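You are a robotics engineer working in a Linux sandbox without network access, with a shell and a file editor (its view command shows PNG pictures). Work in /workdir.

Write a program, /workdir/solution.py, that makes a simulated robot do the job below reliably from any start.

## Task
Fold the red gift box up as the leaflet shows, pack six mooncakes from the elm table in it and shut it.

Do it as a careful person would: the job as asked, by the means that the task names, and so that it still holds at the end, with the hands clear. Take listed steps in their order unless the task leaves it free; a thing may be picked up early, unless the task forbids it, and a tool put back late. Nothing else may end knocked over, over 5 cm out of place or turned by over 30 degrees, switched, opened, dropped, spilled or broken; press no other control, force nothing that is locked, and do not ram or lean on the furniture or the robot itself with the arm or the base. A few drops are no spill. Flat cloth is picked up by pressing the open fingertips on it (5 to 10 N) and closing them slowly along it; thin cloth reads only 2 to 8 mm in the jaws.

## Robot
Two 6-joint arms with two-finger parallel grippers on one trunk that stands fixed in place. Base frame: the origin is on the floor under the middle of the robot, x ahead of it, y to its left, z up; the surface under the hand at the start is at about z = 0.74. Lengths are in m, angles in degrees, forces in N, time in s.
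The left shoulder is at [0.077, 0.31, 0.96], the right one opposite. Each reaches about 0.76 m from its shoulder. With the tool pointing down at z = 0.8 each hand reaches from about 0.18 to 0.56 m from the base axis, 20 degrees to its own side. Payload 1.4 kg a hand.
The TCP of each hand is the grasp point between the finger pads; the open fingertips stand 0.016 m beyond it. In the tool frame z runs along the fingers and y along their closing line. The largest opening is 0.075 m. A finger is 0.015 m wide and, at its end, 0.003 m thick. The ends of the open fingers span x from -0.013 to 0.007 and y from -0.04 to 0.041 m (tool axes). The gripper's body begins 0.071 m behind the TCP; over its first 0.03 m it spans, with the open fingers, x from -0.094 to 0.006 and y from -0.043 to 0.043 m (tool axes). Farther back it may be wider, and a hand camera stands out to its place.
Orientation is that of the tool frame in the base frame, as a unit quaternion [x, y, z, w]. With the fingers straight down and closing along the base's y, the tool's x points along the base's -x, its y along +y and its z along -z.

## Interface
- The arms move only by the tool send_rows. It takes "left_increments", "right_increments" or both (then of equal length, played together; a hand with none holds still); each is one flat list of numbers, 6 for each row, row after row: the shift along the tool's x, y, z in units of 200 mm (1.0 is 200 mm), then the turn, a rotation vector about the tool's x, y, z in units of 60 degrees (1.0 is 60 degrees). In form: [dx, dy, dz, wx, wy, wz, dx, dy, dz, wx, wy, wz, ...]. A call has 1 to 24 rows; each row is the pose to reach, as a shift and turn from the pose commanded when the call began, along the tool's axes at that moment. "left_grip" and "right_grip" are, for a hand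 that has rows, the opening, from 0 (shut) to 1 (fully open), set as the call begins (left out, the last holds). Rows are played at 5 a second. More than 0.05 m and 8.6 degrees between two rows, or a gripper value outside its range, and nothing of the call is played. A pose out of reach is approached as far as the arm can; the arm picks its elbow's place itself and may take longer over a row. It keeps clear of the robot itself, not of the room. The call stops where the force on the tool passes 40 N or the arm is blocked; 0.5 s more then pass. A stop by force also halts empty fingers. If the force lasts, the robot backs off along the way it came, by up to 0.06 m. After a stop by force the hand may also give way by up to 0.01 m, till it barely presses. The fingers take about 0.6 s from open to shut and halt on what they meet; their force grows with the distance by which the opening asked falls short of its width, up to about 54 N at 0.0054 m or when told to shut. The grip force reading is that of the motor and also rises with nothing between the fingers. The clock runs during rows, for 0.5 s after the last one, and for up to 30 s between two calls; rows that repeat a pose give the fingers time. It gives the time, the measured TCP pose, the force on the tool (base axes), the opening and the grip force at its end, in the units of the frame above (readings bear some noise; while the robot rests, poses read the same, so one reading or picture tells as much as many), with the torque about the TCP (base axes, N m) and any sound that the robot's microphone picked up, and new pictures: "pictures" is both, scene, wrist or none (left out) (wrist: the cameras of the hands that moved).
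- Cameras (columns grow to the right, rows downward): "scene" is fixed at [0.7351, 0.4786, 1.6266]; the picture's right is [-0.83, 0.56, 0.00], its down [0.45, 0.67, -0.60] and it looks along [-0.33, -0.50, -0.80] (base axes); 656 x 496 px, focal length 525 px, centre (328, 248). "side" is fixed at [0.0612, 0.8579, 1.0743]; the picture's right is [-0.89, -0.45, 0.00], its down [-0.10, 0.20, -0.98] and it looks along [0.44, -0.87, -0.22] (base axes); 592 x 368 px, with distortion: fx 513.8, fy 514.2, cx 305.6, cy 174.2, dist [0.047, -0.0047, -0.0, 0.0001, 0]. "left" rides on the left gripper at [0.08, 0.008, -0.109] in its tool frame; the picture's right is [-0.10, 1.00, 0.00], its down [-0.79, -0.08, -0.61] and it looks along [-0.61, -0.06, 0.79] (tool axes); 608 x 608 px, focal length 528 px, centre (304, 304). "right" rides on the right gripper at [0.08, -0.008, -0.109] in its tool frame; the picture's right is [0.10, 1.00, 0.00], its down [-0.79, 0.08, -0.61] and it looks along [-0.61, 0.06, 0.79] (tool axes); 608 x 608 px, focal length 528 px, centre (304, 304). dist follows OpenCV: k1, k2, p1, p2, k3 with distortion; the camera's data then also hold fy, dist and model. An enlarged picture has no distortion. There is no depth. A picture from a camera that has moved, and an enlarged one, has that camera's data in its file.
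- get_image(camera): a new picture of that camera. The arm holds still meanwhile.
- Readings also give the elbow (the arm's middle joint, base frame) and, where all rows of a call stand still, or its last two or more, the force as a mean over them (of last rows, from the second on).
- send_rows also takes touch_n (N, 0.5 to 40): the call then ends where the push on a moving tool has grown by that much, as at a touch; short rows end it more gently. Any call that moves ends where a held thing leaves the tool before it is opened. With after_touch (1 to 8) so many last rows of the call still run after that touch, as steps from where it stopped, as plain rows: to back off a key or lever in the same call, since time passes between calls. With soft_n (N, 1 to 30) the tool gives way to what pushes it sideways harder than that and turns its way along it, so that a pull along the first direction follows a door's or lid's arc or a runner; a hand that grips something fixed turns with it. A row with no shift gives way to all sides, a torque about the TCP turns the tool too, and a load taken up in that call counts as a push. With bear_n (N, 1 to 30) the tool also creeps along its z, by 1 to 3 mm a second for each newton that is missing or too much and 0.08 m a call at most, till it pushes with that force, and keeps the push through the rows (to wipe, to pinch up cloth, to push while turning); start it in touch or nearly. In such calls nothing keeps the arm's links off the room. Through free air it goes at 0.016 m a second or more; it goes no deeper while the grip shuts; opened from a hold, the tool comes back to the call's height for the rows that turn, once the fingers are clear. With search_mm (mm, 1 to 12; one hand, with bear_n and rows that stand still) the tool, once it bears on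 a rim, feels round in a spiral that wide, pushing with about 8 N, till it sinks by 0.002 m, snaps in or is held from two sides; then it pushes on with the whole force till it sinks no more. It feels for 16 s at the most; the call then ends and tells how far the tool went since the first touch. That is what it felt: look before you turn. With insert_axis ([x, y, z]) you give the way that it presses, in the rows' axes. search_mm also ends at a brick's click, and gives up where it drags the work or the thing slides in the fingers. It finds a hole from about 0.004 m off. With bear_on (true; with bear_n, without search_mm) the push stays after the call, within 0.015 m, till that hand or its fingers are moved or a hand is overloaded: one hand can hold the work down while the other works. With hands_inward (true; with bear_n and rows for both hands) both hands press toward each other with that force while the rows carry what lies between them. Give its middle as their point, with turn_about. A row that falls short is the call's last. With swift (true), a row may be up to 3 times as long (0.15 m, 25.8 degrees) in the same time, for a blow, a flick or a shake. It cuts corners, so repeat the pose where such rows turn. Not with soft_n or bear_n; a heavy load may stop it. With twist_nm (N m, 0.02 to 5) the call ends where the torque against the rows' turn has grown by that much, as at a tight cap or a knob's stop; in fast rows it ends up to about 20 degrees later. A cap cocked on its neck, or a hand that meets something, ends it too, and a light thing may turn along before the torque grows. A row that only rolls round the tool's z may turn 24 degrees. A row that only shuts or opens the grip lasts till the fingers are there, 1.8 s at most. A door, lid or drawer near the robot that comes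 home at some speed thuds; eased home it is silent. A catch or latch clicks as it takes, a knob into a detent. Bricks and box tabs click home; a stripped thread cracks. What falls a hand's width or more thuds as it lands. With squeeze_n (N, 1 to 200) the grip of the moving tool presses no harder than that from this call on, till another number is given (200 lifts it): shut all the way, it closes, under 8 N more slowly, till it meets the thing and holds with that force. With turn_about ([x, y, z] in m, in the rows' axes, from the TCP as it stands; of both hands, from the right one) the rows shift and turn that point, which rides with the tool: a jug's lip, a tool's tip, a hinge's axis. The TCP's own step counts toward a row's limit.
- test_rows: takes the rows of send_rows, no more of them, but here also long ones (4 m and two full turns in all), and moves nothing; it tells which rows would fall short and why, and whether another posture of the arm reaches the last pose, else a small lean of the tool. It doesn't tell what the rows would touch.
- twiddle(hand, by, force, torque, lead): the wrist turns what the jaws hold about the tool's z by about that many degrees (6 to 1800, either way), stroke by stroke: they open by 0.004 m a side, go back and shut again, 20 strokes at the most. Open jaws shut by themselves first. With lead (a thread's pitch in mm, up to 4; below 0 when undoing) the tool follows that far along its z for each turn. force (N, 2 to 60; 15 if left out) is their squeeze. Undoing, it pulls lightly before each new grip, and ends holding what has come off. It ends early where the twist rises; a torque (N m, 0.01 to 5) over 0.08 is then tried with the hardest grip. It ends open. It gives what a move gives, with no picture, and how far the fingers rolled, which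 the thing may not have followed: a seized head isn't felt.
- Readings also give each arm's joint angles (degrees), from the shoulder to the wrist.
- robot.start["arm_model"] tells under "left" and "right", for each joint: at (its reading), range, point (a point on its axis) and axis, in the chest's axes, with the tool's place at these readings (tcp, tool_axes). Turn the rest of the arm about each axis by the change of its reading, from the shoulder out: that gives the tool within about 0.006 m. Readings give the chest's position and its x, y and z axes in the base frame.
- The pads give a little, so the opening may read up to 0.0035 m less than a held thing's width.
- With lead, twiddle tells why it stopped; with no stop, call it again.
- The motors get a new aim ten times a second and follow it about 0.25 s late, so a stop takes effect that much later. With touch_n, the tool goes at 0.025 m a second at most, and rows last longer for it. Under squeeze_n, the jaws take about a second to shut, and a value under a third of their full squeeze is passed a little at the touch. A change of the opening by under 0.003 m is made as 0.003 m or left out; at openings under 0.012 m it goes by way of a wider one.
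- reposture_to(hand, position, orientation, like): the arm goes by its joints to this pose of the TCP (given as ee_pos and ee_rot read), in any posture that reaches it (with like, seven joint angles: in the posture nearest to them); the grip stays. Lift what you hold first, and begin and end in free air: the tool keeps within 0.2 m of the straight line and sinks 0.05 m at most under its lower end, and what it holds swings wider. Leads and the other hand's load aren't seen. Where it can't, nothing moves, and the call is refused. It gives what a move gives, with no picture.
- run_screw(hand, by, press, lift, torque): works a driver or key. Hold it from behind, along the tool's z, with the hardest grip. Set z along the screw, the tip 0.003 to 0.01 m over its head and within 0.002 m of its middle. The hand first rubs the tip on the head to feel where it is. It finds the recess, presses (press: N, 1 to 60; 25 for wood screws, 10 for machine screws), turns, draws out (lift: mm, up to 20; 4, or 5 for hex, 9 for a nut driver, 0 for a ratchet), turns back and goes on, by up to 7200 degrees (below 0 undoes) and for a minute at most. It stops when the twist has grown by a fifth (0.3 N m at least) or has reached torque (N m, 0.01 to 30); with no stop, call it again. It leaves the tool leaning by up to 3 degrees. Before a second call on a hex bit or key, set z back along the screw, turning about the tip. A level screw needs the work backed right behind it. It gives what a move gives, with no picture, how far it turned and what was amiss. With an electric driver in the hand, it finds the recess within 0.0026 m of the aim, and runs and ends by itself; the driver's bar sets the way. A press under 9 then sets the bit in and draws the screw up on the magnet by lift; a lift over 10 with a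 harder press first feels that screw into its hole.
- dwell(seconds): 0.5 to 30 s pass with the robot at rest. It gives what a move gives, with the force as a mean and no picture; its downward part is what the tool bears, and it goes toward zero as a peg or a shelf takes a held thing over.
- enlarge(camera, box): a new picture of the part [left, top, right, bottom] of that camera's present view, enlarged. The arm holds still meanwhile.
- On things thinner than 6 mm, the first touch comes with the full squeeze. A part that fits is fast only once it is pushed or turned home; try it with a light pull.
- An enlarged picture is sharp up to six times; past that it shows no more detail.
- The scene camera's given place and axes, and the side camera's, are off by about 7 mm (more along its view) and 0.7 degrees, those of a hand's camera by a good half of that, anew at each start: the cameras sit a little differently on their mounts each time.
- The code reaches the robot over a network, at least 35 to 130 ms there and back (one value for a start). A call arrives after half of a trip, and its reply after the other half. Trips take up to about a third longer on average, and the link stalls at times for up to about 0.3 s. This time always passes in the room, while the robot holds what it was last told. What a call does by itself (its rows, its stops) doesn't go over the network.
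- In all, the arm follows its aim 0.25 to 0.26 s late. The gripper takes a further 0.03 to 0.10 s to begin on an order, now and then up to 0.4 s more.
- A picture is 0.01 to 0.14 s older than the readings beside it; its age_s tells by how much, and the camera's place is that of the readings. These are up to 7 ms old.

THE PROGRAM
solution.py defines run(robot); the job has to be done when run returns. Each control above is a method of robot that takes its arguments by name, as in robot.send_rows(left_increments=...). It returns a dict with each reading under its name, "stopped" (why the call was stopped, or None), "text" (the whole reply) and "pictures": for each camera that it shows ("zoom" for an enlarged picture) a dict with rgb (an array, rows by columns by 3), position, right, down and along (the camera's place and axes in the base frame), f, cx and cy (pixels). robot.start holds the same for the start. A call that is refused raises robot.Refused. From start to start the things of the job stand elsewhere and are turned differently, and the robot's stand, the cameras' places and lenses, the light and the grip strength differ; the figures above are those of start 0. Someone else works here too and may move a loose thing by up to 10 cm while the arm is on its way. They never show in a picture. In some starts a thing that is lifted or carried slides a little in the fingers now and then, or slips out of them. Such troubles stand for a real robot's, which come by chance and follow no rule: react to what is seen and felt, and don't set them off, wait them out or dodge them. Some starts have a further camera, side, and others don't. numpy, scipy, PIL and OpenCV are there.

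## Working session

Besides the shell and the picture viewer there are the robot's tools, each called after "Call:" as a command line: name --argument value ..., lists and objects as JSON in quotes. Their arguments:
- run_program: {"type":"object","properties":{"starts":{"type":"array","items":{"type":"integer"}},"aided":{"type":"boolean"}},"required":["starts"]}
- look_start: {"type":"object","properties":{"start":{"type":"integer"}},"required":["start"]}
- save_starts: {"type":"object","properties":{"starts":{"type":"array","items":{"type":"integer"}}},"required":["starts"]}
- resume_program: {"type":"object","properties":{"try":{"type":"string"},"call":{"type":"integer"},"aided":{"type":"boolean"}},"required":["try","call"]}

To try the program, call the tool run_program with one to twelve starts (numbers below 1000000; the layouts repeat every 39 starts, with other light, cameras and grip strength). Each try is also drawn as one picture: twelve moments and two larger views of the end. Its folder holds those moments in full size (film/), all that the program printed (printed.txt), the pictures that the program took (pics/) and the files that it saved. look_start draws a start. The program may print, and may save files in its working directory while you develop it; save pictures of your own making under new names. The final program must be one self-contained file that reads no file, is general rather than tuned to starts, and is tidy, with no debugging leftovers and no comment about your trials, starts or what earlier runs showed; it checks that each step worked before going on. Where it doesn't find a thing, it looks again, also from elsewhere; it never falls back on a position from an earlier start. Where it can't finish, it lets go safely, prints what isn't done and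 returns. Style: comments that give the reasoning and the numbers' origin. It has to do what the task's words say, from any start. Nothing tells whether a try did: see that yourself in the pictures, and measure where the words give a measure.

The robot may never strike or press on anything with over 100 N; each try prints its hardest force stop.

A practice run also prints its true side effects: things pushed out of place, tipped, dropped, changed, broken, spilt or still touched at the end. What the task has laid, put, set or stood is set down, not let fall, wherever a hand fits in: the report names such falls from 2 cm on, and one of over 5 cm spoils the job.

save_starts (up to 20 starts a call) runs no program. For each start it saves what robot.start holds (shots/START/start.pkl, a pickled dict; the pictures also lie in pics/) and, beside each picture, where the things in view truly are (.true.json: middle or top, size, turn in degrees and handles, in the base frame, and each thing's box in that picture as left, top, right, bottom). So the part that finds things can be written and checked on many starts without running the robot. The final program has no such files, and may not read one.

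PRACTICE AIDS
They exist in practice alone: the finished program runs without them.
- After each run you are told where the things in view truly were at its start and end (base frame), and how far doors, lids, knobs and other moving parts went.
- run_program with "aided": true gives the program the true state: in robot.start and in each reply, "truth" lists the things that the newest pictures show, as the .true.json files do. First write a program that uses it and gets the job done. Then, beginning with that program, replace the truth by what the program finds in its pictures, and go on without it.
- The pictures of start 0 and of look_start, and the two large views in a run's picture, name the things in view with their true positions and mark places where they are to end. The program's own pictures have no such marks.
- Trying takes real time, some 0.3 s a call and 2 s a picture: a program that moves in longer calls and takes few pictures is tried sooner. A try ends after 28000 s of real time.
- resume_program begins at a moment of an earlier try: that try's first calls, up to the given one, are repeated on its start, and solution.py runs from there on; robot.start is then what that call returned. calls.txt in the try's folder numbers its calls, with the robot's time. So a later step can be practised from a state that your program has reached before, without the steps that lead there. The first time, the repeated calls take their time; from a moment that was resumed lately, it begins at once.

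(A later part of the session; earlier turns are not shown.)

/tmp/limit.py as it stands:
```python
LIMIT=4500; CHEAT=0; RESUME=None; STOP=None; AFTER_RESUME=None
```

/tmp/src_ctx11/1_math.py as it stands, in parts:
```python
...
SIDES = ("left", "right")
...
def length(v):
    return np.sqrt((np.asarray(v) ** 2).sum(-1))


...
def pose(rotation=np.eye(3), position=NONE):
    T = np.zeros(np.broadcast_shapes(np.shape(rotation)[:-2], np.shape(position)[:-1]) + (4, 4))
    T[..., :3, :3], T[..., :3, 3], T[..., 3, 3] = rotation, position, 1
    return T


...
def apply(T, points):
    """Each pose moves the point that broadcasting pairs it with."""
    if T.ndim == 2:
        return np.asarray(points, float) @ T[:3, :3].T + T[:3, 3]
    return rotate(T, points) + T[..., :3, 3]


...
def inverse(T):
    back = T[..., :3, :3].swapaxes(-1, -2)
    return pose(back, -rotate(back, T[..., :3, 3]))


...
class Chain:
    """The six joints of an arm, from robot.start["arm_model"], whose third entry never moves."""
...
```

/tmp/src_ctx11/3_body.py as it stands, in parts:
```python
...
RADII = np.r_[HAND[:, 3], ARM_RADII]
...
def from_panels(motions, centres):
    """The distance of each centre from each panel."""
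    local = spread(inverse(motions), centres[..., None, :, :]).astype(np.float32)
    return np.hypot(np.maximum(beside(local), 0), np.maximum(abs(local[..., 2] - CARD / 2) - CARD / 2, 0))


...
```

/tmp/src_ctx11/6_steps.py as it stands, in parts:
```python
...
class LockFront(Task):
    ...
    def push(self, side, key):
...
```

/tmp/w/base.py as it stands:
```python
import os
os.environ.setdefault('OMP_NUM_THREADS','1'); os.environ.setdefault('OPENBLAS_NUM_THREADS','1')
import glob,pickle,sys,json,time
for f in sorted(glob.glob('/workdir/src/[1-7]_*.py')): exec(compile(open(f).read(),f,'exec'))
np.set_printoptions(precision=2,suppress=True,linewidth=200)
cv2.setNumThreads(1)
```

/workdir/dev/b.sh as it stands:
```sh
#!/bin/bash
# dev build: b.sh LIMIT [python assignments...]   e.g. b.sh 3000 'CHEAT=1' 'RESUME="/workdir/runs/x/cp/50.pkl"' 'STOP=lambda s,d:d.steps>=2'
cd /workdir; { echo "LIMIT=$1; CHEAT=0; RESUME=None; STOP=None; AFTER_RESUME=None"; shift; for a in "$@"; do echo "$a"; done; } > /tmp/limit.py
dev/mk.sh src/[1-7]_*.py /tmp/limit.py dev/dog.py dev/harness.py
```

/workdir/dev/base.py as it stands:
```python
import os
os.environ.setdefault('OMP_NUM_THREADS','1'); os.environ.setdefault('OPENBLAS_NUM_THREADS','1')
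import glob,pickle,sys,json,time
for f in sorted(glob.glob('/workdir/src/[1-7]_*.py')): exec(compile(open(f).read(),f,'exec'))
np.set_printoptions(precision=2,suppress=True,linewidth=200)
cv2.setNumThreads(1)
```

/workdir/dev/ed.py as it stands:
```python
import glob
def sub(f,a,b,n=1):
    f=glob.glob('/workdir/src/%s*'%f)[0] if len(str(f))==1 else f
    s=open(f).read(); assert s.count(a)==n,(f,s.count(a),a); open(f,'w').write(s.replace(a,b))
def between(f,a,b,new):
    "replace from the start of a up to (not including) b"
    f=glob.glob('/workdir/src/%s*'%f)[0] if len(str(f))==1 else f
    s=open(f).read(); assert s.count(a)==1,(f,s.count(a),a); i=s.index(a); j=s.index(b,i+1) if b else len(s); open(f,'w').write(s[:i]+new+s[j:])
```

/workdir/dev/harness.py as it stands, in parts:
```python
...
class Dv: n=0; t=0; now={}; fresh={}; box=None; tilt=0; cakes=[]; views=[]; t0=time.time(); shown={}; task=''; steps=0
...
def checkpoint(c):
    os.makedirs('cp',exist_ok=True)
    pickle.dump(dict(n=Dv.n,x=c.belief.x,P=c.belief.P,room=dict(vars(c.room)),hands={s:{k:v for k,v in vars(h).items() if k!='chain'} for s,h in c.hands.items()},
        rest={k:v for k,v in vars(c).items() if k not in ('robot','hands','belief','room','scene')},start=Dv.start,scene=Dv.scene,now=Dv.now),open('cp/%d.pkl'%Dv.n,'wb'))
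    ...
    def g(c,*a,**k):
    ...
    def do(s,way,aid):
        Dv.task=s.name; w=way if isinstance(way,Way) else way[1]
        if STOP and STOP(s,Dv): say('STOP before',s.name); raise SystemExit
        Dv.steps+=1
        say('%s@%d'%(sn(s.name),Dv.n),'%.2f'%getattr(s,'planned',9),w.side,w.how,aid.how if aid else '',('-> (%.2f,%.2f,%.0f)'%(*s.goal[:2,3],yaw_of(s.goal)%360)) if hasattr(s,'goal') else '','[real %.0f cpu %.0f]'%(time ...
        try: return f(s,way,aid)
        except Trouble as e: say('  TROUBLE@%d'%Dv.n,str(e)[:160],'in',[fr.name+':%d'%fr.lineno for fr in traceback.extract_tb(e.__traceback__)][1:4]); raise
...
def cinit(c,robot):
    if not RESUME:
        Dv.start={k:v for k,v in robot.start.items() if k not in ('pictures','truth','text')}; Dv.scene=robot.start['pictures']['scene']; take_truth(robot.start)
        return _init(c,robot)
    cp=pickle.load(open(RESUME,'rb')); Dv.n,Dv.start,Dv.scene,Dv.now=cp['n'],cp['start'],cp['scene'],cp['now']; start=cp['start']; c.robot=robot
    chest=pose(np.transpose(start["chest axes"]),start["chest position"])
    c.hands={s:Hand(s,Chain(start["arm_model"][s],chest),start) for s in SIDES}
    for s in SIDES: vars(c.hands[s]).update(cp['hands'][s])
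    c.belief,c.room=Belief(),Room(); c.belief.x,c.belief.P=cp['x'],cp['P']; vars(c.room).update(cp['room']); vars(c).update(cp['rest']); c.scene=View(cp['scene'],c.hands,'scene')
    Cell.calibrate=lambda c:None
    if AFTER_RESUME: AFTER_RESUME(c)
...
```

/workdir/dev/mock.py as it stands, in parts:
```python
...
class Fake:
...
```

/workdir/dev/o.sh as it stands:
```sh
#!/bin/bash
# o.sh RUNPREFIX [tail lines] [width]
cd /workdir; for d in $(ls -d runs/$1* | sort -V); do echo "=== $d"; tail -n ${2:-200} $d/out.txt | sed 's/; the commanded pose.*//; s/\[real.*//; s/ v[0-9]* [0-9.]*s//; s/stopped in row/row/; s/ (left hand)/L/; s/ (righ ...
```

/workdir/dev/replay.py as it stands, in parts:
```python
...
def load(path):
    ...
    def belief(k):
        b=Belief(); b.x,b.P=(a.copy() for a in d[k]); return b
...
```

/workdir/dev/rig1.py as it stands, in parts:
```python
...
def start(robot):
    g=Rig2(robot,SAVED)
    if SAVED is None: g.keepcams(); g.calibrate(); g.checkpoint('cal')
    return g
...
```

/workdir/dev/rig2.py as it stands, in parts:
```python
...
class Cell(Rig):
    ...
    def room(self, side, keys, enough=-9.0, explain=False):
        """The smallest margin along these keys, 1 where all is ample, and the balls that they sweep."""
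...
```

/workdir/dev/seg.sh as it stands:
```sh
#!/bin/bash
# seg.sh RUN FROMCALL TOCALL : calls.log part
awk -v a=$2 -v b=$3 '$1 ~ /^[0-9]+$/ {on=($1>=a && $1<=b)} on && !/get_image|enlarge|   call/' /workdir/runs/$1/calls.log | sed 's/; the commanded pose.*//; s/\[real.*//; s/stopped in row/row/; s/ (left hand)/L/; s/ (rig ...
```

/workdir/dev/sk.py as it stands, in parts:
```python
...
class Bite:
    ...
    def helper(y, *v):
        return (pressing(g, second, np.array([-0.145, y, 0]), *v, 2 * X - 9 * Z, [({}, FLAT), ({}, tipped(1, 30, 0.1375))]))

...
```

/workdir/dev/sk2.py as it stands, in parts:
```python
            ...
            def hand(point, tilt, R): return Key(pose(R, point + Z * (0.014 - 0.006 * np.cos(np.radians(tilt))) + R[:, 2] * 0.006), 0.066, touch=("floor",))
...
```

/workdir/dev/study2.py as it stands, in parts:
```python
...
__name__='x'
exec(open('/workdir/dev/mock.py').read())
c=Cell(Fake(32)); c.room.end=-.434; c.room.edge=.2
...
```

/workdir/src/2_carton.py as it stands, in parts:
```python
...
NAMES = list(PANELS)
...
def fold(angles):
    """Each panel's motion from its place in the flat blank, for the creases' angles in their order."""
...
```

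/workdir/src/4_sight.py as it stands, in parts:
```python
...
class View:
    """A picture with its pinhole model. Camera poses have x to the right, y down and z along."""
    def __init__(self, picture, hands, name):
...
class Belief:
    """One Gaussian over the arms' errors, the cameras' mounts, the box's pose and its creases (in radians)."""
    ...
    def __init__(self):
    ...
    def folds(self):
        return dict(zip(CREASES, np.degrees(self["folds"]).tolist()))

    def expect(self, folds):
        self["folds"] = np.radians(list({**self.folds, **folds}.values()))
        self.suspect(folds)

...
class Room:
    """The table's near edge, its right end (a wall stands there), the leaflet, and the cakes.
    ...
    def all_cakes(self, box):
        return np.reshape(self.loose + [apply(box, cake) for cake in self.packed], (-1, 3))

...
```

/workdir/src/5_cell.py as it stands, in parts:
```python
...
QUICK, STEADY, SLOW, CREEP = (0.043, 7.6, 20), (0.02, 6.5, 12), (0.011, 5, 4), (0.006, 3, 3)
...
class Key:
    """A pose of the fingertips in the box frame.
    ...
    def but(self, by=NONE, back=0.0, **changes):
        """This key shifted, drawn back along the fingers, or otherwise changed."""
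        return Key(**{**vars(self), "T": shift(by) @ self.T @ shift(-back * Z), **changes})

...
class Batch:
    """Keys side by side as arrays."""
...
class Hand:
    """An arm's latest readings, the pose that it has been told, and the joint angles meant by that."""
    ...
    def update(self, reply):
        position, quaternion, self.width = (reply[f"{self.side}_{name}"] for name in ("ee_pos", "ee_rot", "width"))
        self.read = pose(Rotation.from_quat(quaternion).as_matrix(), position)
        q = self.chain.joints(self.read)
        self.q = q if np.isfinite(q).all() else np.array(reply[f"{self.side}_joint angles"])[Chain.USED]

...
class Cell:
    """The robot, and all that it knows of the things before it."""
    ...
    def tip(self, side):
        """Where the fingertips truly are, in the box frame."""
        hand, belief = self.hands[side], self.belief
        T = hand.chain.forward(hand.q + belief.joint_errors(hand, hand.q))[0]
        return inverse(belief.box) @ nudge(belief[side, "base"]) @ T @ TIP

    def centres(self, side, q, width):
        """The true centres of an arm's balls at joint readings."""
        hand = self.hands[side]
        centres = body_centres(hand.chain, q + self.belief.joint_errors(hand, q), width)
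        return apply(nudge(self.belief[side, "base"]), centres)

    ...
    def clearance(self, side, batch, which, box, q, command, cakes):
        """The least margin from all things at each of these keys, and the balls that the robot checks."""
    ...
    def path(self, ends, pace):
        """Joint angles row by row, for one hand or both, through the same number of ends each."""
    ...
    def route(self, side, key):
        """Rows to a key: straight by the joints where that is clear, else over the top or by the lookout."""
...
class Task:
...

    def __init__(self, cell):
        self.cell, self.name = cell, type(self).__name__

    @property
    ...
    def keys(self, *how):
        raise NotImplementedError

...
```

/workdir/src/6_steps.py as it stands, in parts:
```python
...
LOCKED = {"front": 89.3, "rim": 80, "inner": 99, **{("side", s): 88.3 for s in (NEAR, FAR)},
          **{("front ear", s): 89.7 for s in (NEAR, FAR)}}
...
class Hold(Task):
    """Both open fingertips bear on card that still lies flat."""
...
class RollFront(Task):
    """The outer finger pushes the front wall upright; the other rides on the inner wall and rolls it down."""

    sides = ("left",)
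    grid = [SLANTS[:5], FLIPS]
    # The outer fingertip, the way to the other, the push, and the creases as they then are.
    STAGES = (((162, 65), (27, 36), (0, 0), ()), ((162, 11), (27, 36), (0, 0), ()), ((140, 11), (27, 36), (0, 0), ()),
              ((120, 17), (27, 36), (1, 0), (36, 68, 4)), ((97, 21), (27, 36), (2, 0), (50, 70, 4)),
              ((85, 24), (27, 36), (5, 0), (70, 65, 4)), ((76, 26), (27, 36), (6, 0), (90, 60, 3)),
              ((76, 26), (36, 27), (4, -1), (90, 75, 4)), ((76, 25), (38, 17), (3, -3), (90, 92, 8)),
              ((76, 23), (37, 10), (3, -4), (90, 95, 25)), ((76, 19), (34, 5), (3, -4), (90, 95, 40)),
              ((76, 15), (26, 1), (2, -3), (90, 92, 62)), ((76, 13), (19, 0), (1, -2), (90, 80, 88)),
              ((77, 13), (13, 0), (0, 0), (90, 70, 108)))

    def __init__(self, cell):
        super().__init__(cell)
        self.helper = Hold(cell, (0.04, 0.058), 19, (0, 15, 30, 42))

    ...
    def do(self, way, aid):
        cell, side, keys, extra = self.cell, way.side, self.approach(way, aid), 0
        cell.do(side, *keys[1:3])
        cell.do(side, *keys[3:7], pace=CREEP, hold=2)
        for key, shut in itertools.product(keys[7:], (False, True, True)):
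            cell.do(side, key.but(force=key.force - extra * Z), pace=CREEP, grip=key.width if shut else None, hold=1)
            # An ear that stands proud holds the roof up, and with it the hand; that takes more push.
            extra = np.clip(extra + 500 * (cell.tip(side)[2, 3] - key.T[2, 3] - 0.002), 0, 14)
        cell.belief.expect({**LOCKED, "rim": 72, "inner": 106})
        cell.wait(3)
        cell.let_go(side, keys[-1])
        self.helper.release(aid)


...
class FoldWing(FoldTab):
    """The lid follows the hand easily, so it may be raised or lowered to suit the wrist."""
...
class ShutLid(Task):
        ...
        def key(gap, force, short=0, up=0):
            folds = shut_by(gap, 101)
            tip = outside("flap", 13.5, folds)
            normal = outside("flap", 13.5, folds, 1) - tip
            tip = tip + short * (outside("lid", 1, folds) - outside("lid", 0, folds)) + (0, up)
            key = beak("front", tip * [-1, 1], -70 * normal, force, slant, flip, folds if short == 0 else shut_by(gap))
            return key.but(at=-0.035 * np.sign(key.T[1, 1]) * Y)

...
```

```bash
cd /workdir && python3 - <<'E'
import sys; sys.path.insert(0,'dev')
from ed import *
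between(6,'''              ((76, 26), (36, 27), (4, -1), (90, 75, 4))''','''    def __init__(self, cell):
        super().__init__(cell)
        self.helper = Hold(cell, (0.04, 0.058)''','''              ((76, 26), (32, 27), (6, -1), (90, 75, 4)), ((76, 25), (33, 17), (6, -3), (90, 92, 8)),
              ((76, 23), (33, 9), (6, -4), (90, 96, 25)), ((76, 16), (32, 4), (5, -5), (90, 97, 40)),
              ((76, 6), (31, 0), (4, -5), (90, 97, 54)), ((76, 6), (25, 0), (2, -3), (90, 92, 66)),
              ((76, 6), (19, 0), (1, -2), (90, 82, 86)), ((77, 6), (13, 0), (0, -1), (90, 70, 108)))

''')
sub(6,'''    """The outer finger pushes the front wall upright; the other rides on the inner wall and rolls it down."""
''','''    """The outer finger pushes the front wall upright; the other rides on the inner wall and rolls it down.

    The tabs scrape over the floor at the end, and lever the rim up. Higher up, the pad's friction would
    stop that, so the jaws shut just above the floor.
    """
''')
between(6,'''        for key, shut in itertools.product(keys[7:], (False, True, True)):''','''        cell.belief.expect({**LOCKED, "rim": 72''','''        for key in keys[7:]:
            for go in range(6):
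                cell.do(side, key.but(force=key.force - extra * Z), pace=CREEP, grip=key.width if go else None, hold=1)
                # An ear that stands proud holds the roof up, and with it the hand; that takes more push.
                high = cell.tip(side)[2, 3] - key.T[2, 3]
                extra = np.clip(extra + 500 * (high - 0.002), 0, 14)
                if go and high < 0.004 and cell.hands[side].width < key.width + 0.002:
                    break
''')
sub('dev/harness.py',"    cp=pickle.load(open(RESUME,'rb')); Dv.n","""    def far(f):
        hs=pickle.load(open(f,'rb'))['hands']; return sum(length(hs[s]['read'][:3,3]-robot.start[s+'_ee_pos']) for s in SIDES)
    cp=pickle.load(open(min(__import__('glob').glob('/workdir/runs/%s*/cp/*.pkl'%RESUME[0] if RESUME[1] is None else '/workdir/runs/%s*/cp/%s.pkl'%RESUME),key=far),'rb')); Dv.n""")
sub('dev/harness.py',"x=c.belief.x,P=c.belief.P,room=dict(vars(c.room)),hands=","x=c.belief.x,P=c.belief.P,belief=dict(vars(c.belief)),room=dict(vars(c.room)),hands=")
sub('dev/harness.py',"c.belief.x,c.belief.P=cp['x'],cp['P'];","c.belief.x,c.belief.P=cp['x'],cp['P']; vars(c.belief).update(cp.get('belief',{}));")
E
sed -n '/^class Belief/,/^def from_above/p' src/4_sight.py | head -120; sed -n 217,224p runs/093_start32/calls.txt | cut -c1-150
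```

```text
class Belief:
    """One Gaussian over the arms' errors, the cameras' mounts, the box's pose and its creases (in radians)."""

    # Creases that are sought together, and the angles that they can have.
    GROUPS = ([{("side", s): (-5, 110)} for s in (NEAR, FAR)]
              + [{(ear, s): (-35, 115)} for ear in ("front ear", "back ear") for s in (NEAR, FAR)]
              + [{"front": (-5, 95), "rim": (-5, 100), "inner": (-10, 115)}, {"back": (-5, 95), "lid": (-15, 100)}]
              + [{("wing", s): (-20, 115)} for s in (NEAR, FAR)] + [{"flap": (-20, 115)}])
    TOUCHED, LEFT_ALONE = 6, 2.5

    def __init__(self):
        # The task gives the cameras' errors; a joint's zero, sag and play add up to its 2 to 6 degrees.
        spreads = {"scene": [0.008, 0.008, 0.015, 0.012, 0.012, 0.012],
                   "box": [0.1, 0.1, 0.0003, 0.002, 0.002, 0.5], "folds": [0.004] * len(CREASES)}
        for side in SIDES:
            spreads[side, "zero"] = np.radians([1.0, 0.7, 0.7, 2.5, 2.5, 3.5])
            spreads[side, "sag"] = np.radians([0, 0.04, 0.05, 0.15, 0.15, 0])
            spreads[side, "play"] = np.radians([0.15, 0.2, 0.15, 0.2, 0.25, 0.25])
            spreads[side, "base"] = [0.005, 0.005, 0.002, 0.004, 0.006, 0]
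            spreads[side, "mount"] = [0.004, 0.004, 0.008, 0.007, 0.007, 0.007]
        ends = np.cumsum([len(v) for v in spreads.values()])
        self.part = {key: np.arange(end - len(v), end) for (key, v), end in zip(spreads.items(), ends)}
        self.spread = np.concatenate(list(spreads.values())) + 1e-7
        self.x, self.P = np.zeros(ends[-1]), np.diag(self.spread ** 2)
        self["box"] = [0.45, 0, TABLE, 0, 0, np.pi]
        for side in SIDES:
            self[side, "sag"] = np.radians([0, 0.04, 0.05, 0.12, 0.1, 0])
        # By how many degrees each crease may have changed since the last look; 0 if it is flat or locked.
        self.doubt = dict.fromkeys(CREASES, 0)

    def __getitem__(self, key):
        return self.x[self.part[key]]

    def __setitem__(self, key, value):
        self.x[self.part[key]] = value

    def renew(self, key, value):
        """Forget all about these unknowns but that they are near a value."""
        index = self.part[key]
        self.x[index] = value
        self.P[index, :] = self.P[:, index] = 0
        self.P[index, index] = self.spread[index] ** 2

    def loosen(self, way, share=0.0):
        """The box may have moved by so much, and its creases by such a share of their doubt."""
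        index = np.r_[self.part["box"][[0, 1, 5]], self.part["folds"]]
        self.P[index, index] += np.square(np.r_[way, way, way / 0.15, share * np.radians(list(self.doubt.values()))])

    @property
    def box(self):
        x, y, z, pitch, roll, yaw = self["box"]
        return nudge(np.array([x, y, z, pitch, roll, 0])) @ pose(turn(Z, np.degrees(yaw)))

    @box.setter
    def box(self, B):
        self["box"] = [*B[:2, 3], TABLE, 0, 0, np.radians(yaw_of(B))]

    @property
    def folds(self):
        return dict(zip(CREASES, np.degrees(self["folds"]).tolist()))

    def expect(self, folds):
        self["folds"] = np.radians(list({**self.folds, **folds}.values()))
        self.suspect(folds)

    def suspect(self, creases):
        self.doubt.update(dict.fromkeys(creases, self.TOUCHED))

    def fix(self, folds):
        """These creases can't move any more."""
        self.expect(folds)
        index = self.part["folds"][[CREASES.index(name) for name in folds]]
        self.P[index, :] = self.P[:, index] = 0
        self.P[index, index] = self.spread[index] ** 2
        self.doubt.update(dict.fromkeys(folds, 0))

    def motions(self):
        return self.box @ fold(np.degrees(self["folds"]))

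    def joint_errors(self, hand, q):
        """True minus read joint angles."""
        side = hand.side
        return np.degrees(self[side, "zero"] + self[side, "play"] + self[side, "sag"] * hand.chain.weight_torques(q))

    def camera(self, view):
        """A picture's true camera pose, and as twists (v, w) how each unknown moves it."""
        twists = np.zeros((len(self.x), 6))
        if view.hand:
            side, chain, q = view.hand.side, view.hand.chain, view.hand.q
            key = side, "mount"
            T, p, a = chain.forward(q + self.joint_errors(view.hand, q))
            T = nudge(self[side, "base"]) @ T @ view.mount @ nudge(self[key])
            twists[self.part[side, "base"]] = np.eye(6)
            for name, gain in (("zero", 1), ("play", 1), ("sag", chain.weight_torques(q)[:, None])):
                twists[self.part[side, name]] = gain * np.hstack([cross(p, a), a])
        else:
            key, T = "scene", view.given @ nudge(self["scene"])
        axes = T[:3, :3].T
        twists[self.part[key]] = np.block([[axes, 0 * axes], [cross(T[:3, 3], axes), axes]])
        return T, twists

    def admit(self, view):
        """Mask the arms out of a new picture. A hand's camera has moved, so its play is new."""
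        if view.hand:
            self.renew((view.hand.side, "play"), 0)
        camera = self.camera(view)[0]
        for hand in view.hands:
            centres = body_centres(hand.chain, hand.q + self.joint_errors(hand, hand.q), hand.width)
            centres = apply(nudge(self[hand.side, "base"]), centres)
            if hand is view.hand:
                count = 2 * len(FINGER)
                view.mask(camera, centres[:count], RADII[:count] + 4 * MM)
                view.free[int(view.project(view.mount, [0.012, 0, -0.045])[1]):] = 0  # the palm
            else:
                view.mask(camera, centres, RADII + 14 * MM)
        return view

    def solve(self, measure, prior, rounds):
        """Gauss-Newton from the present mean; measure() gives weighted residuals and slopes."""
        scale = np.outer(self.spread, self.spread)
217 489.6 s send_rows
218 490.7 s send_rows
219 493.2 s send_rows
220 493.3 s enlarge
221 493.4 s get_image
222 493.6 s get_image
223 504.0 s send_rows
224 504.1 s get_image
```

```bash
cd /workdir && timeout 200 python3 dev/mock.py 32 | tail -2 && dev/b.sh 2000 'RESUME=("093_",None)' 'STOP=lambda s,d:s.name=="LiftLid" or d.steps>=4'
```

```text
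   Drag RaiseSides Carry sN Carry sF Carry beN Carry beF feN feF CreaseRim RollFront LockFront LiftLid Carry wF Carry wN Carry flap c1 c2 c3 c4 c5 c6:0.4 ShutLid:0.3 PressLid
   sim 804 s, 339 calls, 129 pics, cpu 56
```

Call:
resume_program --try "093_start32" --call 219 --aided true

```text
start 32: the program ran to its end; ended at 571 s after 48 calls; force stops 0; side effects: none; picture: runs/094_start32/film.png
truly, at the start (base frame, m): red gift box middle [0.422, 0.037, 0.741], turned -179.0 degrees; mooncake middle [0.487, -0.297, 0.753], turned -10.0 degrees; red gift box inside top [0.422, 0.035, 0.743], turned -179.0 degrees; mooncake middle [0.638, -0.2, 0.753], turned 44.0 degrees; mooncake middle [0.501, 0.286, 0.753], turned -73.0 degrees; mooncake middle [0.642, 0.145, 0.753], turned 20.0 degrees; mooncake middle [0.407, -0.313, 0.753], turned -39.0 degrees; mooncake middle [0.353, 0.274, 0.753], turned -104.0 degrees; red gift box right lid wing middle [0.317, -0.152, 0.741], turned to 0.0 degrees (shut 90.0, open 0.0); red gift box right back ear middle [0.306, -0.059, 0.741], turned to 0.0 degrees (shut 90.0, open 0.0); red gift box lid middle [0.425, -0.147, 0.741], turned to 0.0 degrees (shut 90.0, open 0.0); red gift box back wall middle [0.423, -0.058, 0.741], turned to -0.0 degrees (shut 90.0, open 0.0); red gift box right side middle [0.305, 0.035, 0.741], turned to 0.0 degrees (shut 90.0, open 0.0); red gift box lid flap middle [0.426, -0.233, 0.741], turned to 0.0 degrees (shut 90.0, open 0.0); green lead middle [0.393, 0.445, 0.742]; wide green plug middle [0.372, 0.559, 0.744], turned -107.0 degrees
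truly, at the end (base frame, m): red gift box middle [0.411, 0.025, 0.742], turned 171.0 degrees; mooncake middle [0.489, -0.32, 0.753], turned -24.0 degrees; red gift box inside top [0.411, 0.024, 0.743], turned 171.0 degrees; mooncake middle [0.638, -0.2, 0.753], turned 44.0 degrees; mooncake middle [0.501, 0.286, 0.753], turned -73.0 degrees; mooncake middle [0.65, 0.148, 0.753], turned 28.0 degrees; mooncake middle [0.405, -0.326, 0.753], turned -37.0 degrees; mooncake middle [0.353, 0.274, 0.753], turned -104.0 degrees; red gift box lid flap middle [0.37, -0.241, 0.742], turned to 0.1 degrees (shut 90.0, open 0.0); red gift box right lid wing middle [0.276, -0.143, 0.742], turned to 0.1 degrees (shut 90.0, open 0.0); red gift box right front ear middle [0.351, 0.106, 0.763], turned to 89.5 degrees (shut 90.0, open 0.0); red gift box lid middle [0.383, -0.157, 0.741], turned to 0.0 degrees (shut 90.0, open 0.0); red gift box wall top middle [0.422, 0.096, 0.783], turned to 80.4 degrees (shut 90.0, open 0.0); red gift box right side middle [0.315, 0.04, 0.762], turned to 88.4 degrees (shut 90.0, open 0.0); red gift box front wall middle [0.422, 0.099, 0.762], turned to 89.4 degrees (shut 90.0, open 0.0); red gift box inner wall middle [0.421, 0.092, 0.764], turned to 98.5 degrees (shut 90.0, open 0.0)
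truly, parts that move: red gift box right lid wing turns from 90 (shut) to 0 (open) degrees: 0 at the start, 0 to 0.1 on the way, 0.1 at the end; red gift box right back ear turns from 90 (shut) to 0 (open) degrees: 0 at the start, -16.9 to 146.1 on the way, 86.4 at the end; red gift box lid turns from 90 (shut) to 0 (open) degrees: 0 at the start, 0 to 1.3 on the way, 0 at the end; red gift box back wall turns from 90 (shut) to 0 (open) degrees: -0 at the start, -1.2 to 3.1 on the way, -0 at the end; red gift box right side turns from 90 (shut) to 0 (open) degrees: 0 at the start, 0 to 143.5 on the way, 88.4 at the end; red gift box lid flap turns from 90 (shut) to 0 (open) degrees: 0 at the start, 0 to 0.1 on the way, 0.1 at the end; red gift box right front ear turns from 90 (shut) to 0 (open) degrees: 0 at the start, -16.5 to 146.6 on the way, 89.5 at the end; red gift box inner wall turns from 90 (shut) to 0 (open) degrees: 0 at the start, -0.1 to 110.9 on the way, 98.5 at the end
```

```bash
cd /workdir; d=$(ls -td runs/* | head -1); echo $d; dev/o.sh $(basename $d); dev/seg.sh $(basename $d) 228 275 130 | grep -v glance
```

```text
runs/094_start32
=== runs/094_start32
RollFront@222 0.73 left (35, -1) (0.058, 42, 270, 0) 
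 call 236 row 4L: slip
 call 242 row 3L: slip
 call 246 row 3L: slip
 look@256 t=547 B(0.405,0.026,171) fr89 ri71 in105 sN88 sF88 feN90 feF90 beN86 beF86 | err(6,1,0.4) cakes 6+0
LockFront@256 1.04 left (0, -1, 0) 
 call 263 click, click
 look@270 t=571 B(0.404,0.026,171) fr89 ri80 in98 sN88 sF89 feN90 feF90 beN86 beF86 | err(7,0,0.3) cakes 6+0
STOP before LiftLid
[sim 571 calls 270 real 1450 cpu 8 rss 210]
228 508 l[19] [-1 -62 48] w45 F[-1 -7 1] B(-7,0,-0) ri57 fr91 feN94 feF90 
229 510 l[6] [-1 -57 46] w45 F[-0 -5 0] B(-7,1,-0) ri66 
230 511 l[3] [-1 -58 44] w43 F[-0 -6 1] B(-7,1,-0) 
231 513 l[6] [-1 -55 38] w42 F[-1 -5 5] B(-7,1,-0) ri83 in7 feN96 
232 514 l[2] [-1 -57 37] w38 F[0 -5 4] B(-7,1,-0) ri87 
233 515 l[5] [-1 -54 32] w38 F[-0 -5 4] B(-7,1,-0) ri96 in12 
234 516 l[2] [-1 -56 32] w35 F[1 -7 7] B(-7,1,-0) ri98 in14 feN94 
235 518 l[4] [-1 -55 27] w34 F[2 -5 9] B(-7,1,-0) in24 
236 519 l[4] [-9 -59 30] w32 F[-1 0 3] B(-11,1,-1) feN92 row 4L: slip
237 520 l[3] [-6 -56 27] w32 F[-1 -5 8] r[3] [3 65 2] w60 F[-1 -3 20] B(-11,1,-1) in27 
238 522 l[4] [-5 -56 24] w32 F[-3 -5 9] B(-11,1,-1) in31 
239 523 l[4] [2 -56 6] w32 F[-1 -5 9] B(-11,1,-1) in46 feN90 
240 525 l[4] [2 -56 6] w32 F[-1 -6 8] B(-11,1,-1) 
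241 526 l[5] [1 -57 7] w32 F[-2 -1 3] B(-11,1,-1) 
242 528 l[3] [-3 -62 10] w24 F[-0 -0 1] B(-13,1,-1 t1) in62 fr88 ri96 row 3L: slip
243 529 l[3] [-0 -60 7] w24 F[0 -3 1] r[3] [4 67 2] w60 F[-0 -3 20] B(-12,3,-1) 
244 530 l[3] [-1 -61 7] w24 F[-0 -1 2] B(-12,3,-1) 
245 531 l[2] [-1 -62 8] w21 F[0 -2 0] B(-12,3,-1) in75 ri87 
246 533 l[3] [-2 -69 9] w19 F[-0 0 0] B(-12,3,-1) in106 ri71 row 3L: slip
247 535 l[3] [-0 -70 8] w19 F[-1 0 0] r[3] [5 67 2] w60 F[-2 -2 16] B(-12,3,-1) 
248 536 l[2] [-0 -69 8] w13 F[-1 0 1] B(-12,3,-1) 
249 539 dwell {'seconds': 3} fr90 ri70 in106 feN90 feF90 beN86 beF86
250 540 l[3] [1 -71 8] w26 F[0 0 -0] B(-12,3,-1) 
251 542 l[3] [29 -70 47] w26 F[-1 1 -0] B(-12,3,-1) sN88 
252 544 r[10] [4 67 62] w60 F[-0 -0 -2] B(-11,3,-1) 
253 547 l[10] [166 -197 239] w75 F[0 -0 -1] r[10] [106 293 247] w75 F[-0 -0 0] B(-11,3,-1) 
## look@256 t=547 v3 1.6s B(0.405,0.026,171) fr89 ri71 in105 sN88 sF88 feN90 feF90 beN86 beF86 | err(6,1,0.4) cakes 6+0
## LockFront@256 1.04 left (0, -1, 0) 
257 551 l[11] [5 -73 80] w26 F[-0 0 0] r[11] [102 296 240] w75 F[1 -0 0] B(-6,-1,-0) 
259 553 l[4] [-4 -69 27] w26 F[0 -1 1] B(-7,1,-0) 
260 557 l[10] [-3 -70 25] w9 F[1 -0 1] B(-7,3,-0) in111 fr90 
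261 559 l[8] [-3 -70 23] w9 F[2 -0 6] B(-7,3,-0) 
262 561 l[8] [-3 -70 21] w9 F[1 -1 11] B(-7,3,-0) ri79 in101 
263 564 l[8] [-3 -70 20] w9 F[1 0 15] B(-7,3,-0) click, click
264 566 l[7] [-5 -70 17] w14 F[1 0 0] B(-7,2,-0) in98 
265 567 l[3] [-2 -71 21] w26 F[-1 1 0] B(-7,2,-0) 
266 568 l[3] [0 -71 69] w26 F[3 0 -2] B(-7,2,-0) 
267 571 l[11] [172 -196 239] w75 F[-1 0 0] B(-7,2,-0) 
## look@270 t=571 v3 1.8s B(0.404,0.026,171) fr89 ri80 in98 sN88 sF89 feN90 feF90 beN86 beF86 | err(7,0,0.3) cakes 6+0
## STOP before LiftLid
## [sim 571 calls 270 real 1450 cpu 8 rss 210]
```

```bash
cd /workdir; cat dev/mock.py; cat dev/base.py; free -m; cat /sys/fs/cgroup/memory.max 2>/dev/null
```

```text
# kinematic dry run: python3 dev/mock.py 3 5 7 [-v]
exec(open('/workdir/dev/base.py').read())
VERB='-v' in sys.argv
class Fake:
    class Refused(Exception): pass
    def __init__(s,n):
        s.start=pickle.load(open(f'/workdir/shots/{n}/start.pkl','rb'))
        s.T={k:pose(Rotation.from_quat(s.start[k+'_ee_rot']).as_matrix(),s.start[k+'_ee_pos']) for k in SIDES}
        s.w={k:.075 for k in SIDES}; s.t=0; s.calls=0; s.pics=0
        s.things=[t for f in glob.glob(f'/workdir/shots/{n}/pics/*.true.json') for t in json.load(open(f))['things']]
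    def reply(s):
        r={'stopped':None,'time':s.t}
        for k in SIDES:
            r[k+'_ee_pos']=s.T[k][:3,3].tolist(); r[k+'_ee_rot']=Rotation.from_matrix(s.T[k][:3,:3]).as_quat().tolist(); r[k+'_width']=s.w[k]; r[k+'_joint angles']=s.start[k+'_joint angles']
        s.calls+=1
        if s.calls>3000: raise SystemExit('too many calls')
        return r
    def send_rows(s,**a):
        ns=set()
        for k in SIDES:
            if k+'_grip' in a:
                assert k+'_increments' in a, 'grip without rows'
                assert 0<=a[k+'_grip']<=1
                s.w[k]=a[k+'_grip']*.075
            if k+'_increments' in a:
                R=np.reshape(a[k+'_increments'],(-1,6)); ns.add(len(R)); assert 1<=len(R)<=24 and np.isfinite(R).all()
                Ts=pose(Rotation.from_rotvec(R[:,3:]*np.radians(60)).as_matrix(),R[:,:3]*.2)
                st=inverse(np.concatenate([[np.eye(4)],Ts[:-1]]))@Ts
                d,an=length(st[:,:3,3]).max(),np.degrees(length(rotvec(st))).max()
                if d>.05 or an>8.6: print('   !!! ROW LIMIT',d,an)
                s.T[k]=s.T[k]@Ts[-1]
        assert len(ns)==1
        s.t+=ns.pop()*.2+.6
        return s.reply()
    def dwell(s,seconds): s.t+=seconds; return s.reply()
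def m_cal(c):
    r=c.robot; b=next(t for t in r.things if t['name']=='red gift box')
    c.belief.box=on_table(*b['centre'][:2],b['yaw'])
    views=[c.belief.admit(View(r.start['pictures'][n],c.hands,n)) for n in ('scene',*SIDES)]
    c.room.survey(c.belief,views)
    for t in r.things:
        if t['name']=='mooncake':
            p=np.array([*t['centre'][:2],TABLE+CAKE_HEIGHT])
            if all(length(p-o)>.02 for o in c.room.loose): c.room.loose.append(p)
    print('box',b['centre'][:2],b['yaw']%360,'edge %.2f end %.2f'%(c.room.edge,c.room.end),'leaflet x %.2f'%c.room.leaflet[:,0].min(),len(c.room.loose),'cakes')
    m_look(c)
def m_look(c,*a,**k):
    lookouts = {side: c.lookouts(side) for side in sorted(SIDES, key=lambda side: -c.tip(side)[2, 3])}
    c.travel({side: keys[0] for side, keys in lookouts.items()}); c.robot.pics+=3
def m_glance(c,side,*a,**k): c.robot.pics+=1
Cell.calibrate,Cell.look,Cell.glance=m_cal,m_look,m_glance
Cell.check_grip=lambda *a,**k:None
Cell.picture=lambda c,n:None
_admit=Belief.admit
Belief.admit=lambda b,v: v and _admit(b,v)
Room.notice=lambda r,b,v:list(r.loose)
Belief.discover=lambda b,v:1
_lk=LockFront.do
def lk(s,*a):
    try: _lk(s,*a)
    except Trouble as e:
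        if 'click' not in str(e): raise
    s.cell.clicks=2
LockFront.do=lk
_both=Cell.both
def both(c,keys,*a,**k):
    _both(c,keys,*a,**k)
    for side in keys:
        q=c.joints(side,Batch(keys[side][-1:],c.belief.folds),c.belief.box)[0][0]
        c.robot.true=getattr(c.robot,'true',{}); c.robot.true[side]=(c.robot.T[side].copy(),q); c.hands[side].q=q
Cell.both=both
_upd=Hand.update
def cls(c):
    for s in c.__subclasses__(): yield s; yield from cls(s)
LOG=[]
def wrap(C):
    f=C.__dict__.get('do')
    if not f: return
    def do(s,way,aid):
        t=s.cell.robot.t
        w=way[1] if isinstance(s,Pack) else way
        sc=min(w.score,aid.score if aid else 9)
        LOG.append((s.name,getattr(s,'planned',sc)))
        if VERB: print('  %-22s %5.2f'%(s.name,getattr(s,'planned',sc)),w.side,w.how,'%.2f'%w.score,aid and (aid.how,round(aid.score,2)),'t=%.0f cpu=%.1f'%(t,time.process_time()-C0), ('-> %s %.0f'%(s.goal[:2,3],yaw_of(s.goal)%360)) if hasattr(s,'goal') else '')
        return f(s,way,aid)
    C.do=do
for C in list(cls(Task)): wrap(C)
def wrapplan(C):
    f=C.__dict__['plan']
    def plan(s,box,*a,**k):
        r=f(s,box,*a,**k)
        if np.allclose(box,s.cell.belief.box): s.planned=r[0]
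        return r
    C.plan=plan
for C in [Task]+list(cls(Task)):
    if 'plan' in C.__dict__: wrapplan(C)
def short(n): return n if isinstance(n,str) else ''.join(w[0] for w in n[0].split())+'NF'[n[1]<0]
if __name__=='__main__':
  for n in [int(a) for a in sys.argv[1:] if a[0]!='-']:
    print('==',n,end=' '); C0=time.process_time(); LOG.clear()
    r=Fake(n); run(r)
    print('  ',' '.join('%s:%.1f'%(short(a).replace('cake ','c'),b) if b<.45 else short(a).replace('cake ','c') for a,b in LOG))
    print('   sim %.0f s, %d calls, %d pics, cpu %.0f'%(r.t,r.calls,r.pics,time.process_time()-C0),flush=True)
import os
os.environ.setdefault('OMP_NUM_THREADS','1'); os.environ.setdefault('OPENBLAS_NUM_THREADS','1')
import glob,pickle,sys,json,time
for f in sorted(glob.glob('/workdir/src/[1-7]_*.py')): exec(compile(open(f).read(),f,'exec'))
np.set_printoptions(precision=2,suppress=True,linewidth=200)
cv2.setNumThreads(1)
               total        used        free      shared  buff/cache   available
Mem:            3984         357        3633          13         223        3627
Swap:              0           0           0
```

```bash
cd /workdir && cat src/3_body.py && cat dev/replay.py | head -40
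```

```text
# ------------------------------------------------------------------------------------------------
# The robot's shape as balls (x, y, z, radius), for choosing poses that touch nothing and for
# masking the arms in pictures. The sizes are the task's, filled in from pictures of the gripper.

TIP = shift(16 * MM * Z)                          # the fingertips' middle in the tool frame
JAWS = 75 * MM
STIFFNESS = np.array([80, 80, 80, 10, 10, 10.0])  # N m per radian that a joint lags its command


def finger_balls():
    """One finger in the tip frame, its inner face at y = 0: a wedge that widens away from the camera."""
    balls = []
    for back in (2, 7, 13, 20, 28, 37, 47, 58, 70):
        radius = np.interp(back, [0, 26, 70], [1.5, 3.8, 11])
        heel = np.interp(back, [0, 46, 61, 70], [-6, -40, -55, -88]) + radius
        count = 2 + int((6 - radius - heel) / (radius + 5))
        balls += [(x, radius, -back, radius) for x in np.linspace(6 - radius, heel, count)]
    return np.array(balls) * MM


FINGER = finger_balls()
HAND = np.vstack([FINGER, FINGER * [1, -1, 1, 1],
                  MM * grid((-80, -56, -32, -8), (-30, -10, 10, 30), [-96], [15]),  # the palm
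                  MM * grid([-44], [0], (-125, -150, -180), [32]),                  # its motor
                  MM * np.array([(10, 0, -160, 12), (36, 0, -152, 12), (62, 0, -144, 12),
                                 (90, 0, -136, 22)])])                              # the camera
JAW_OF = np.repeat([1, -1, 0], [len(FINGER), len(FINGER), len(HAND) - 2 * len(FINGER)])
FINGER_END = (JAW_OF != 0) & (HAND[:, 2] > -22 * MM)
ARM_RADII = np.array([0.032] * 3 + [0.04] * 9)
# Enough of a hand's and an arm's balls for a first choice among many poses.
COARSE = np.r_[0, 12, 20, 26, 31, 35, 36, 48, 56, 62, 67, 71, 72, 75, 84, 87:len(HAND) + len(ARM_RADII)]
BULK = np.array([0, 36, 72, 75, 84, 87, 90, 94])  # fewer still: fingertips, palm, motor and camera
RADII = np.r_[HAND[:, 3], ARM_RADII]
# The robot's own check, which halts arms that near each other, takes the wrists for stouter than they are.
GIRTH = RADII.copy()
GIRTH[len(HAND) + np.array([-5, 2, 3, 4, 5])] = 0.06, 0.06, 0.065, 0.045, 0.045


def hand_centres(T, width):
    return spread(T, HAND[:, :3] + np.multiply.outer(width, np.outer(JAW_OF / 2, Y)))


def body_centres(chain, q, width):
    """The hand, the wrist's motor, the forearm and the upper arm."""
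    T, p, a = chain.forward(q)
    p, a, wrist = np.moveaxis(p, -2, 0), a[..., 4, :], apply(T, chain.wrist_in_tool)
    arm = ([wrist + 0.035 * a, wrist + 0.068 * a, (wrist + 0.05 * a + p[3]) / 2]
           + [p[3] + (p[2] - p[3]) * u for u in (0, 0.2, 0.4, 0.6, 0.8, 1)]
           + [p[2] + (p[1] - p[2]) * u for u in (0.25, 0.5, 0.75)])
    return np.concatenate([hand_centres(T @ TIP, width), np.stack(arm, -2)], -2)


def between(a, b):
    """The gap between two arms, each given by the centres of its balls in any number of poses."""
    a, b = (centres[..., COARSE, :].reshape(-1, 3) for centres in (a, b))
    return (cdist(a, b) - np.resize(GIRTH[COARSE], len(a))[:, None] - np.resize(GIRTH[COARSE], len(b))).min()


def from_trunk(centres):
    """The distance from the beam and the arms' feet, as wide as the robot's own check takes them."""
    x, y, z = np.moveaxis(centres, -1, 0)
    beam = np.hypot(np.maximum(x - 0.162, 0), np.maximum(abs(z - 0.8165) - 0.0415, 0))
    feet = np.sqrt((x - 0.06) ** 2 + (abs(y) - 0.3) ** 2 + np.maximum(z - 0.96, 0) ** 2) - 0.07
    return np.minimum(beam, feet)


def from_panels(motions, centres):
    """The distance of each centre from each panel."""
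    local = spread(inverse(motions), centres[..., None, :, :]).astype(np.float32)
    return np.hypot(np.maximum(beside(local), 0), np.maximum(abs(local[..., 2] - CARD / 2) - CARD / 2, 0))


def from_cakes(centres, cakes):
    """The distance of each centre from the nearest cake; cakes are given by the middles of their tops."""
    offsets = centres[..., None, :] - cakes
    return np.hypot(np.maximum(length(offsets[..., :2]) - CAKE_RADIUS, 0), np.maximum(offsets[..., 2], 0)).min(-1, initial=1)
exec(open('/workdir/dev/base.py').read())
def sn(n): return n if isinstance(n,str) else ''.join(w[0] for w in n[0].split())+'NF'[n[1]<0]
AB={n:(n[:2] if isinstance(n,str) else sn(n)) for n in CREASES}
def fs(f): return ' '.join('%s%.0f'%(AB[n],f[n]) for n in CREASES if abs(f.get(n,0))>1.5)
def load(path):
    d=pickle.load(open(path,'rb')); start=d['start']; chest=pose(np.transpose(start["chest axes"]),start["chest position"])
    ch={s:Chain(start['arm_model'][s],chest) for s in SIDES}; views=[]
    for r in d['views']:
        hands={s:Hand(s,ch[s],start) for s in SIDES}
        for s in SIDES: vars(hands[s]).update(r['hands'][s])
        v=View(dict(r['picture'],rgb=cv2.imdecode(r['png'],1)),hands,r['name']); v.raw=r; views.append(v)
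    def belief(k):
        b=Belief(); b.x,b.P=(a.copy() for a in d[k]); return b
    room=Room(); vars(room).update(d['room'])
    return d,views,belief('before'),belief('after'),room
def draw(b,v,scale=1,room=None,crop=False):
    img=cv2.resize(v.rgb[...,::-1],None,fx=scale,fy=scale); cam=b.camera(v)[0]
    m=cv2.resize(v.free,None,fx=scale,fy=scale,interpolation=cv2.INTER_NEAREST)==0; img[m]=(img[m]*.7+np.array([60,0,0])).astype(np.uint8)
    _,pts,tg,shown=card_edges(cam[:3,3],b.motions(),slice(None))
    val,w=v.agreement(apply(inverse(cam),pts),tg@cam[:3,:3],.003)
    for p,s,a,ww in zip(v.project(cam,pts),shown,val,w):
        if s and ww>0 and abs(p).max()<2000: cv2.circle(img,tuple(((p+.5)*scale-.5).round().astype(int).tolist()),2,(0,255,0) if a>.4 else (255,255,0),-1)
    if room:
        for c in room.all_cakes(b.box):
            p=v.project(cam,c)
            if abs(p).max()<2000: cv2.drawMarker(img,tuple((p*scale).astype(int).tolist()),(255,0,255),cv2.MARKER_CROSS,14,2)
    return img
def sheet(imgs,name,cols=3,size=600):
    imgs=[cv2.resize(i,None,fx=size/max(i.shape[:2]),fy=size/max(i.shape[:2]),interpolation=cv2.INTER_AREA) for i in imgs]
    imgs=[np.pad(i,((0,size-i.shape[0]),(0,size-i.shape[1]),(0,0))) for i in imgs]; imgs+=[0*imgs[0]]*(-len(imgs)%cols)
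    cv2.imwrite('/workdir/view/'+name,np.vstack([np.hstack(imgs[k:k+cols]) for k in range(0,len(imgs),cols)]))
def find(run,n): return glob.glob('/workdir/runs/%s/rec/%04d_*'%(run,int(n)))[0]
if __name__=='__main__':
    imgs=[]
    for n in sys.argv[2:]:
        d,views,b0,b1,room=load(find(sys.argv[1],n)); print(n,d['task'],'before',fs(b0.folds),'\n after',fs(b1.folds),'\n truth',fs(views[-1].raw['truth']['now']))
        for v in views:
            x=b1.x.copy(),b1.P.copy(); b1.admit(v); b1.x,b1.P=x
            imgs.append(draw(b1,v,1,room))
    sheet(imgs,'a.png',min(3,len(imgs)))
```

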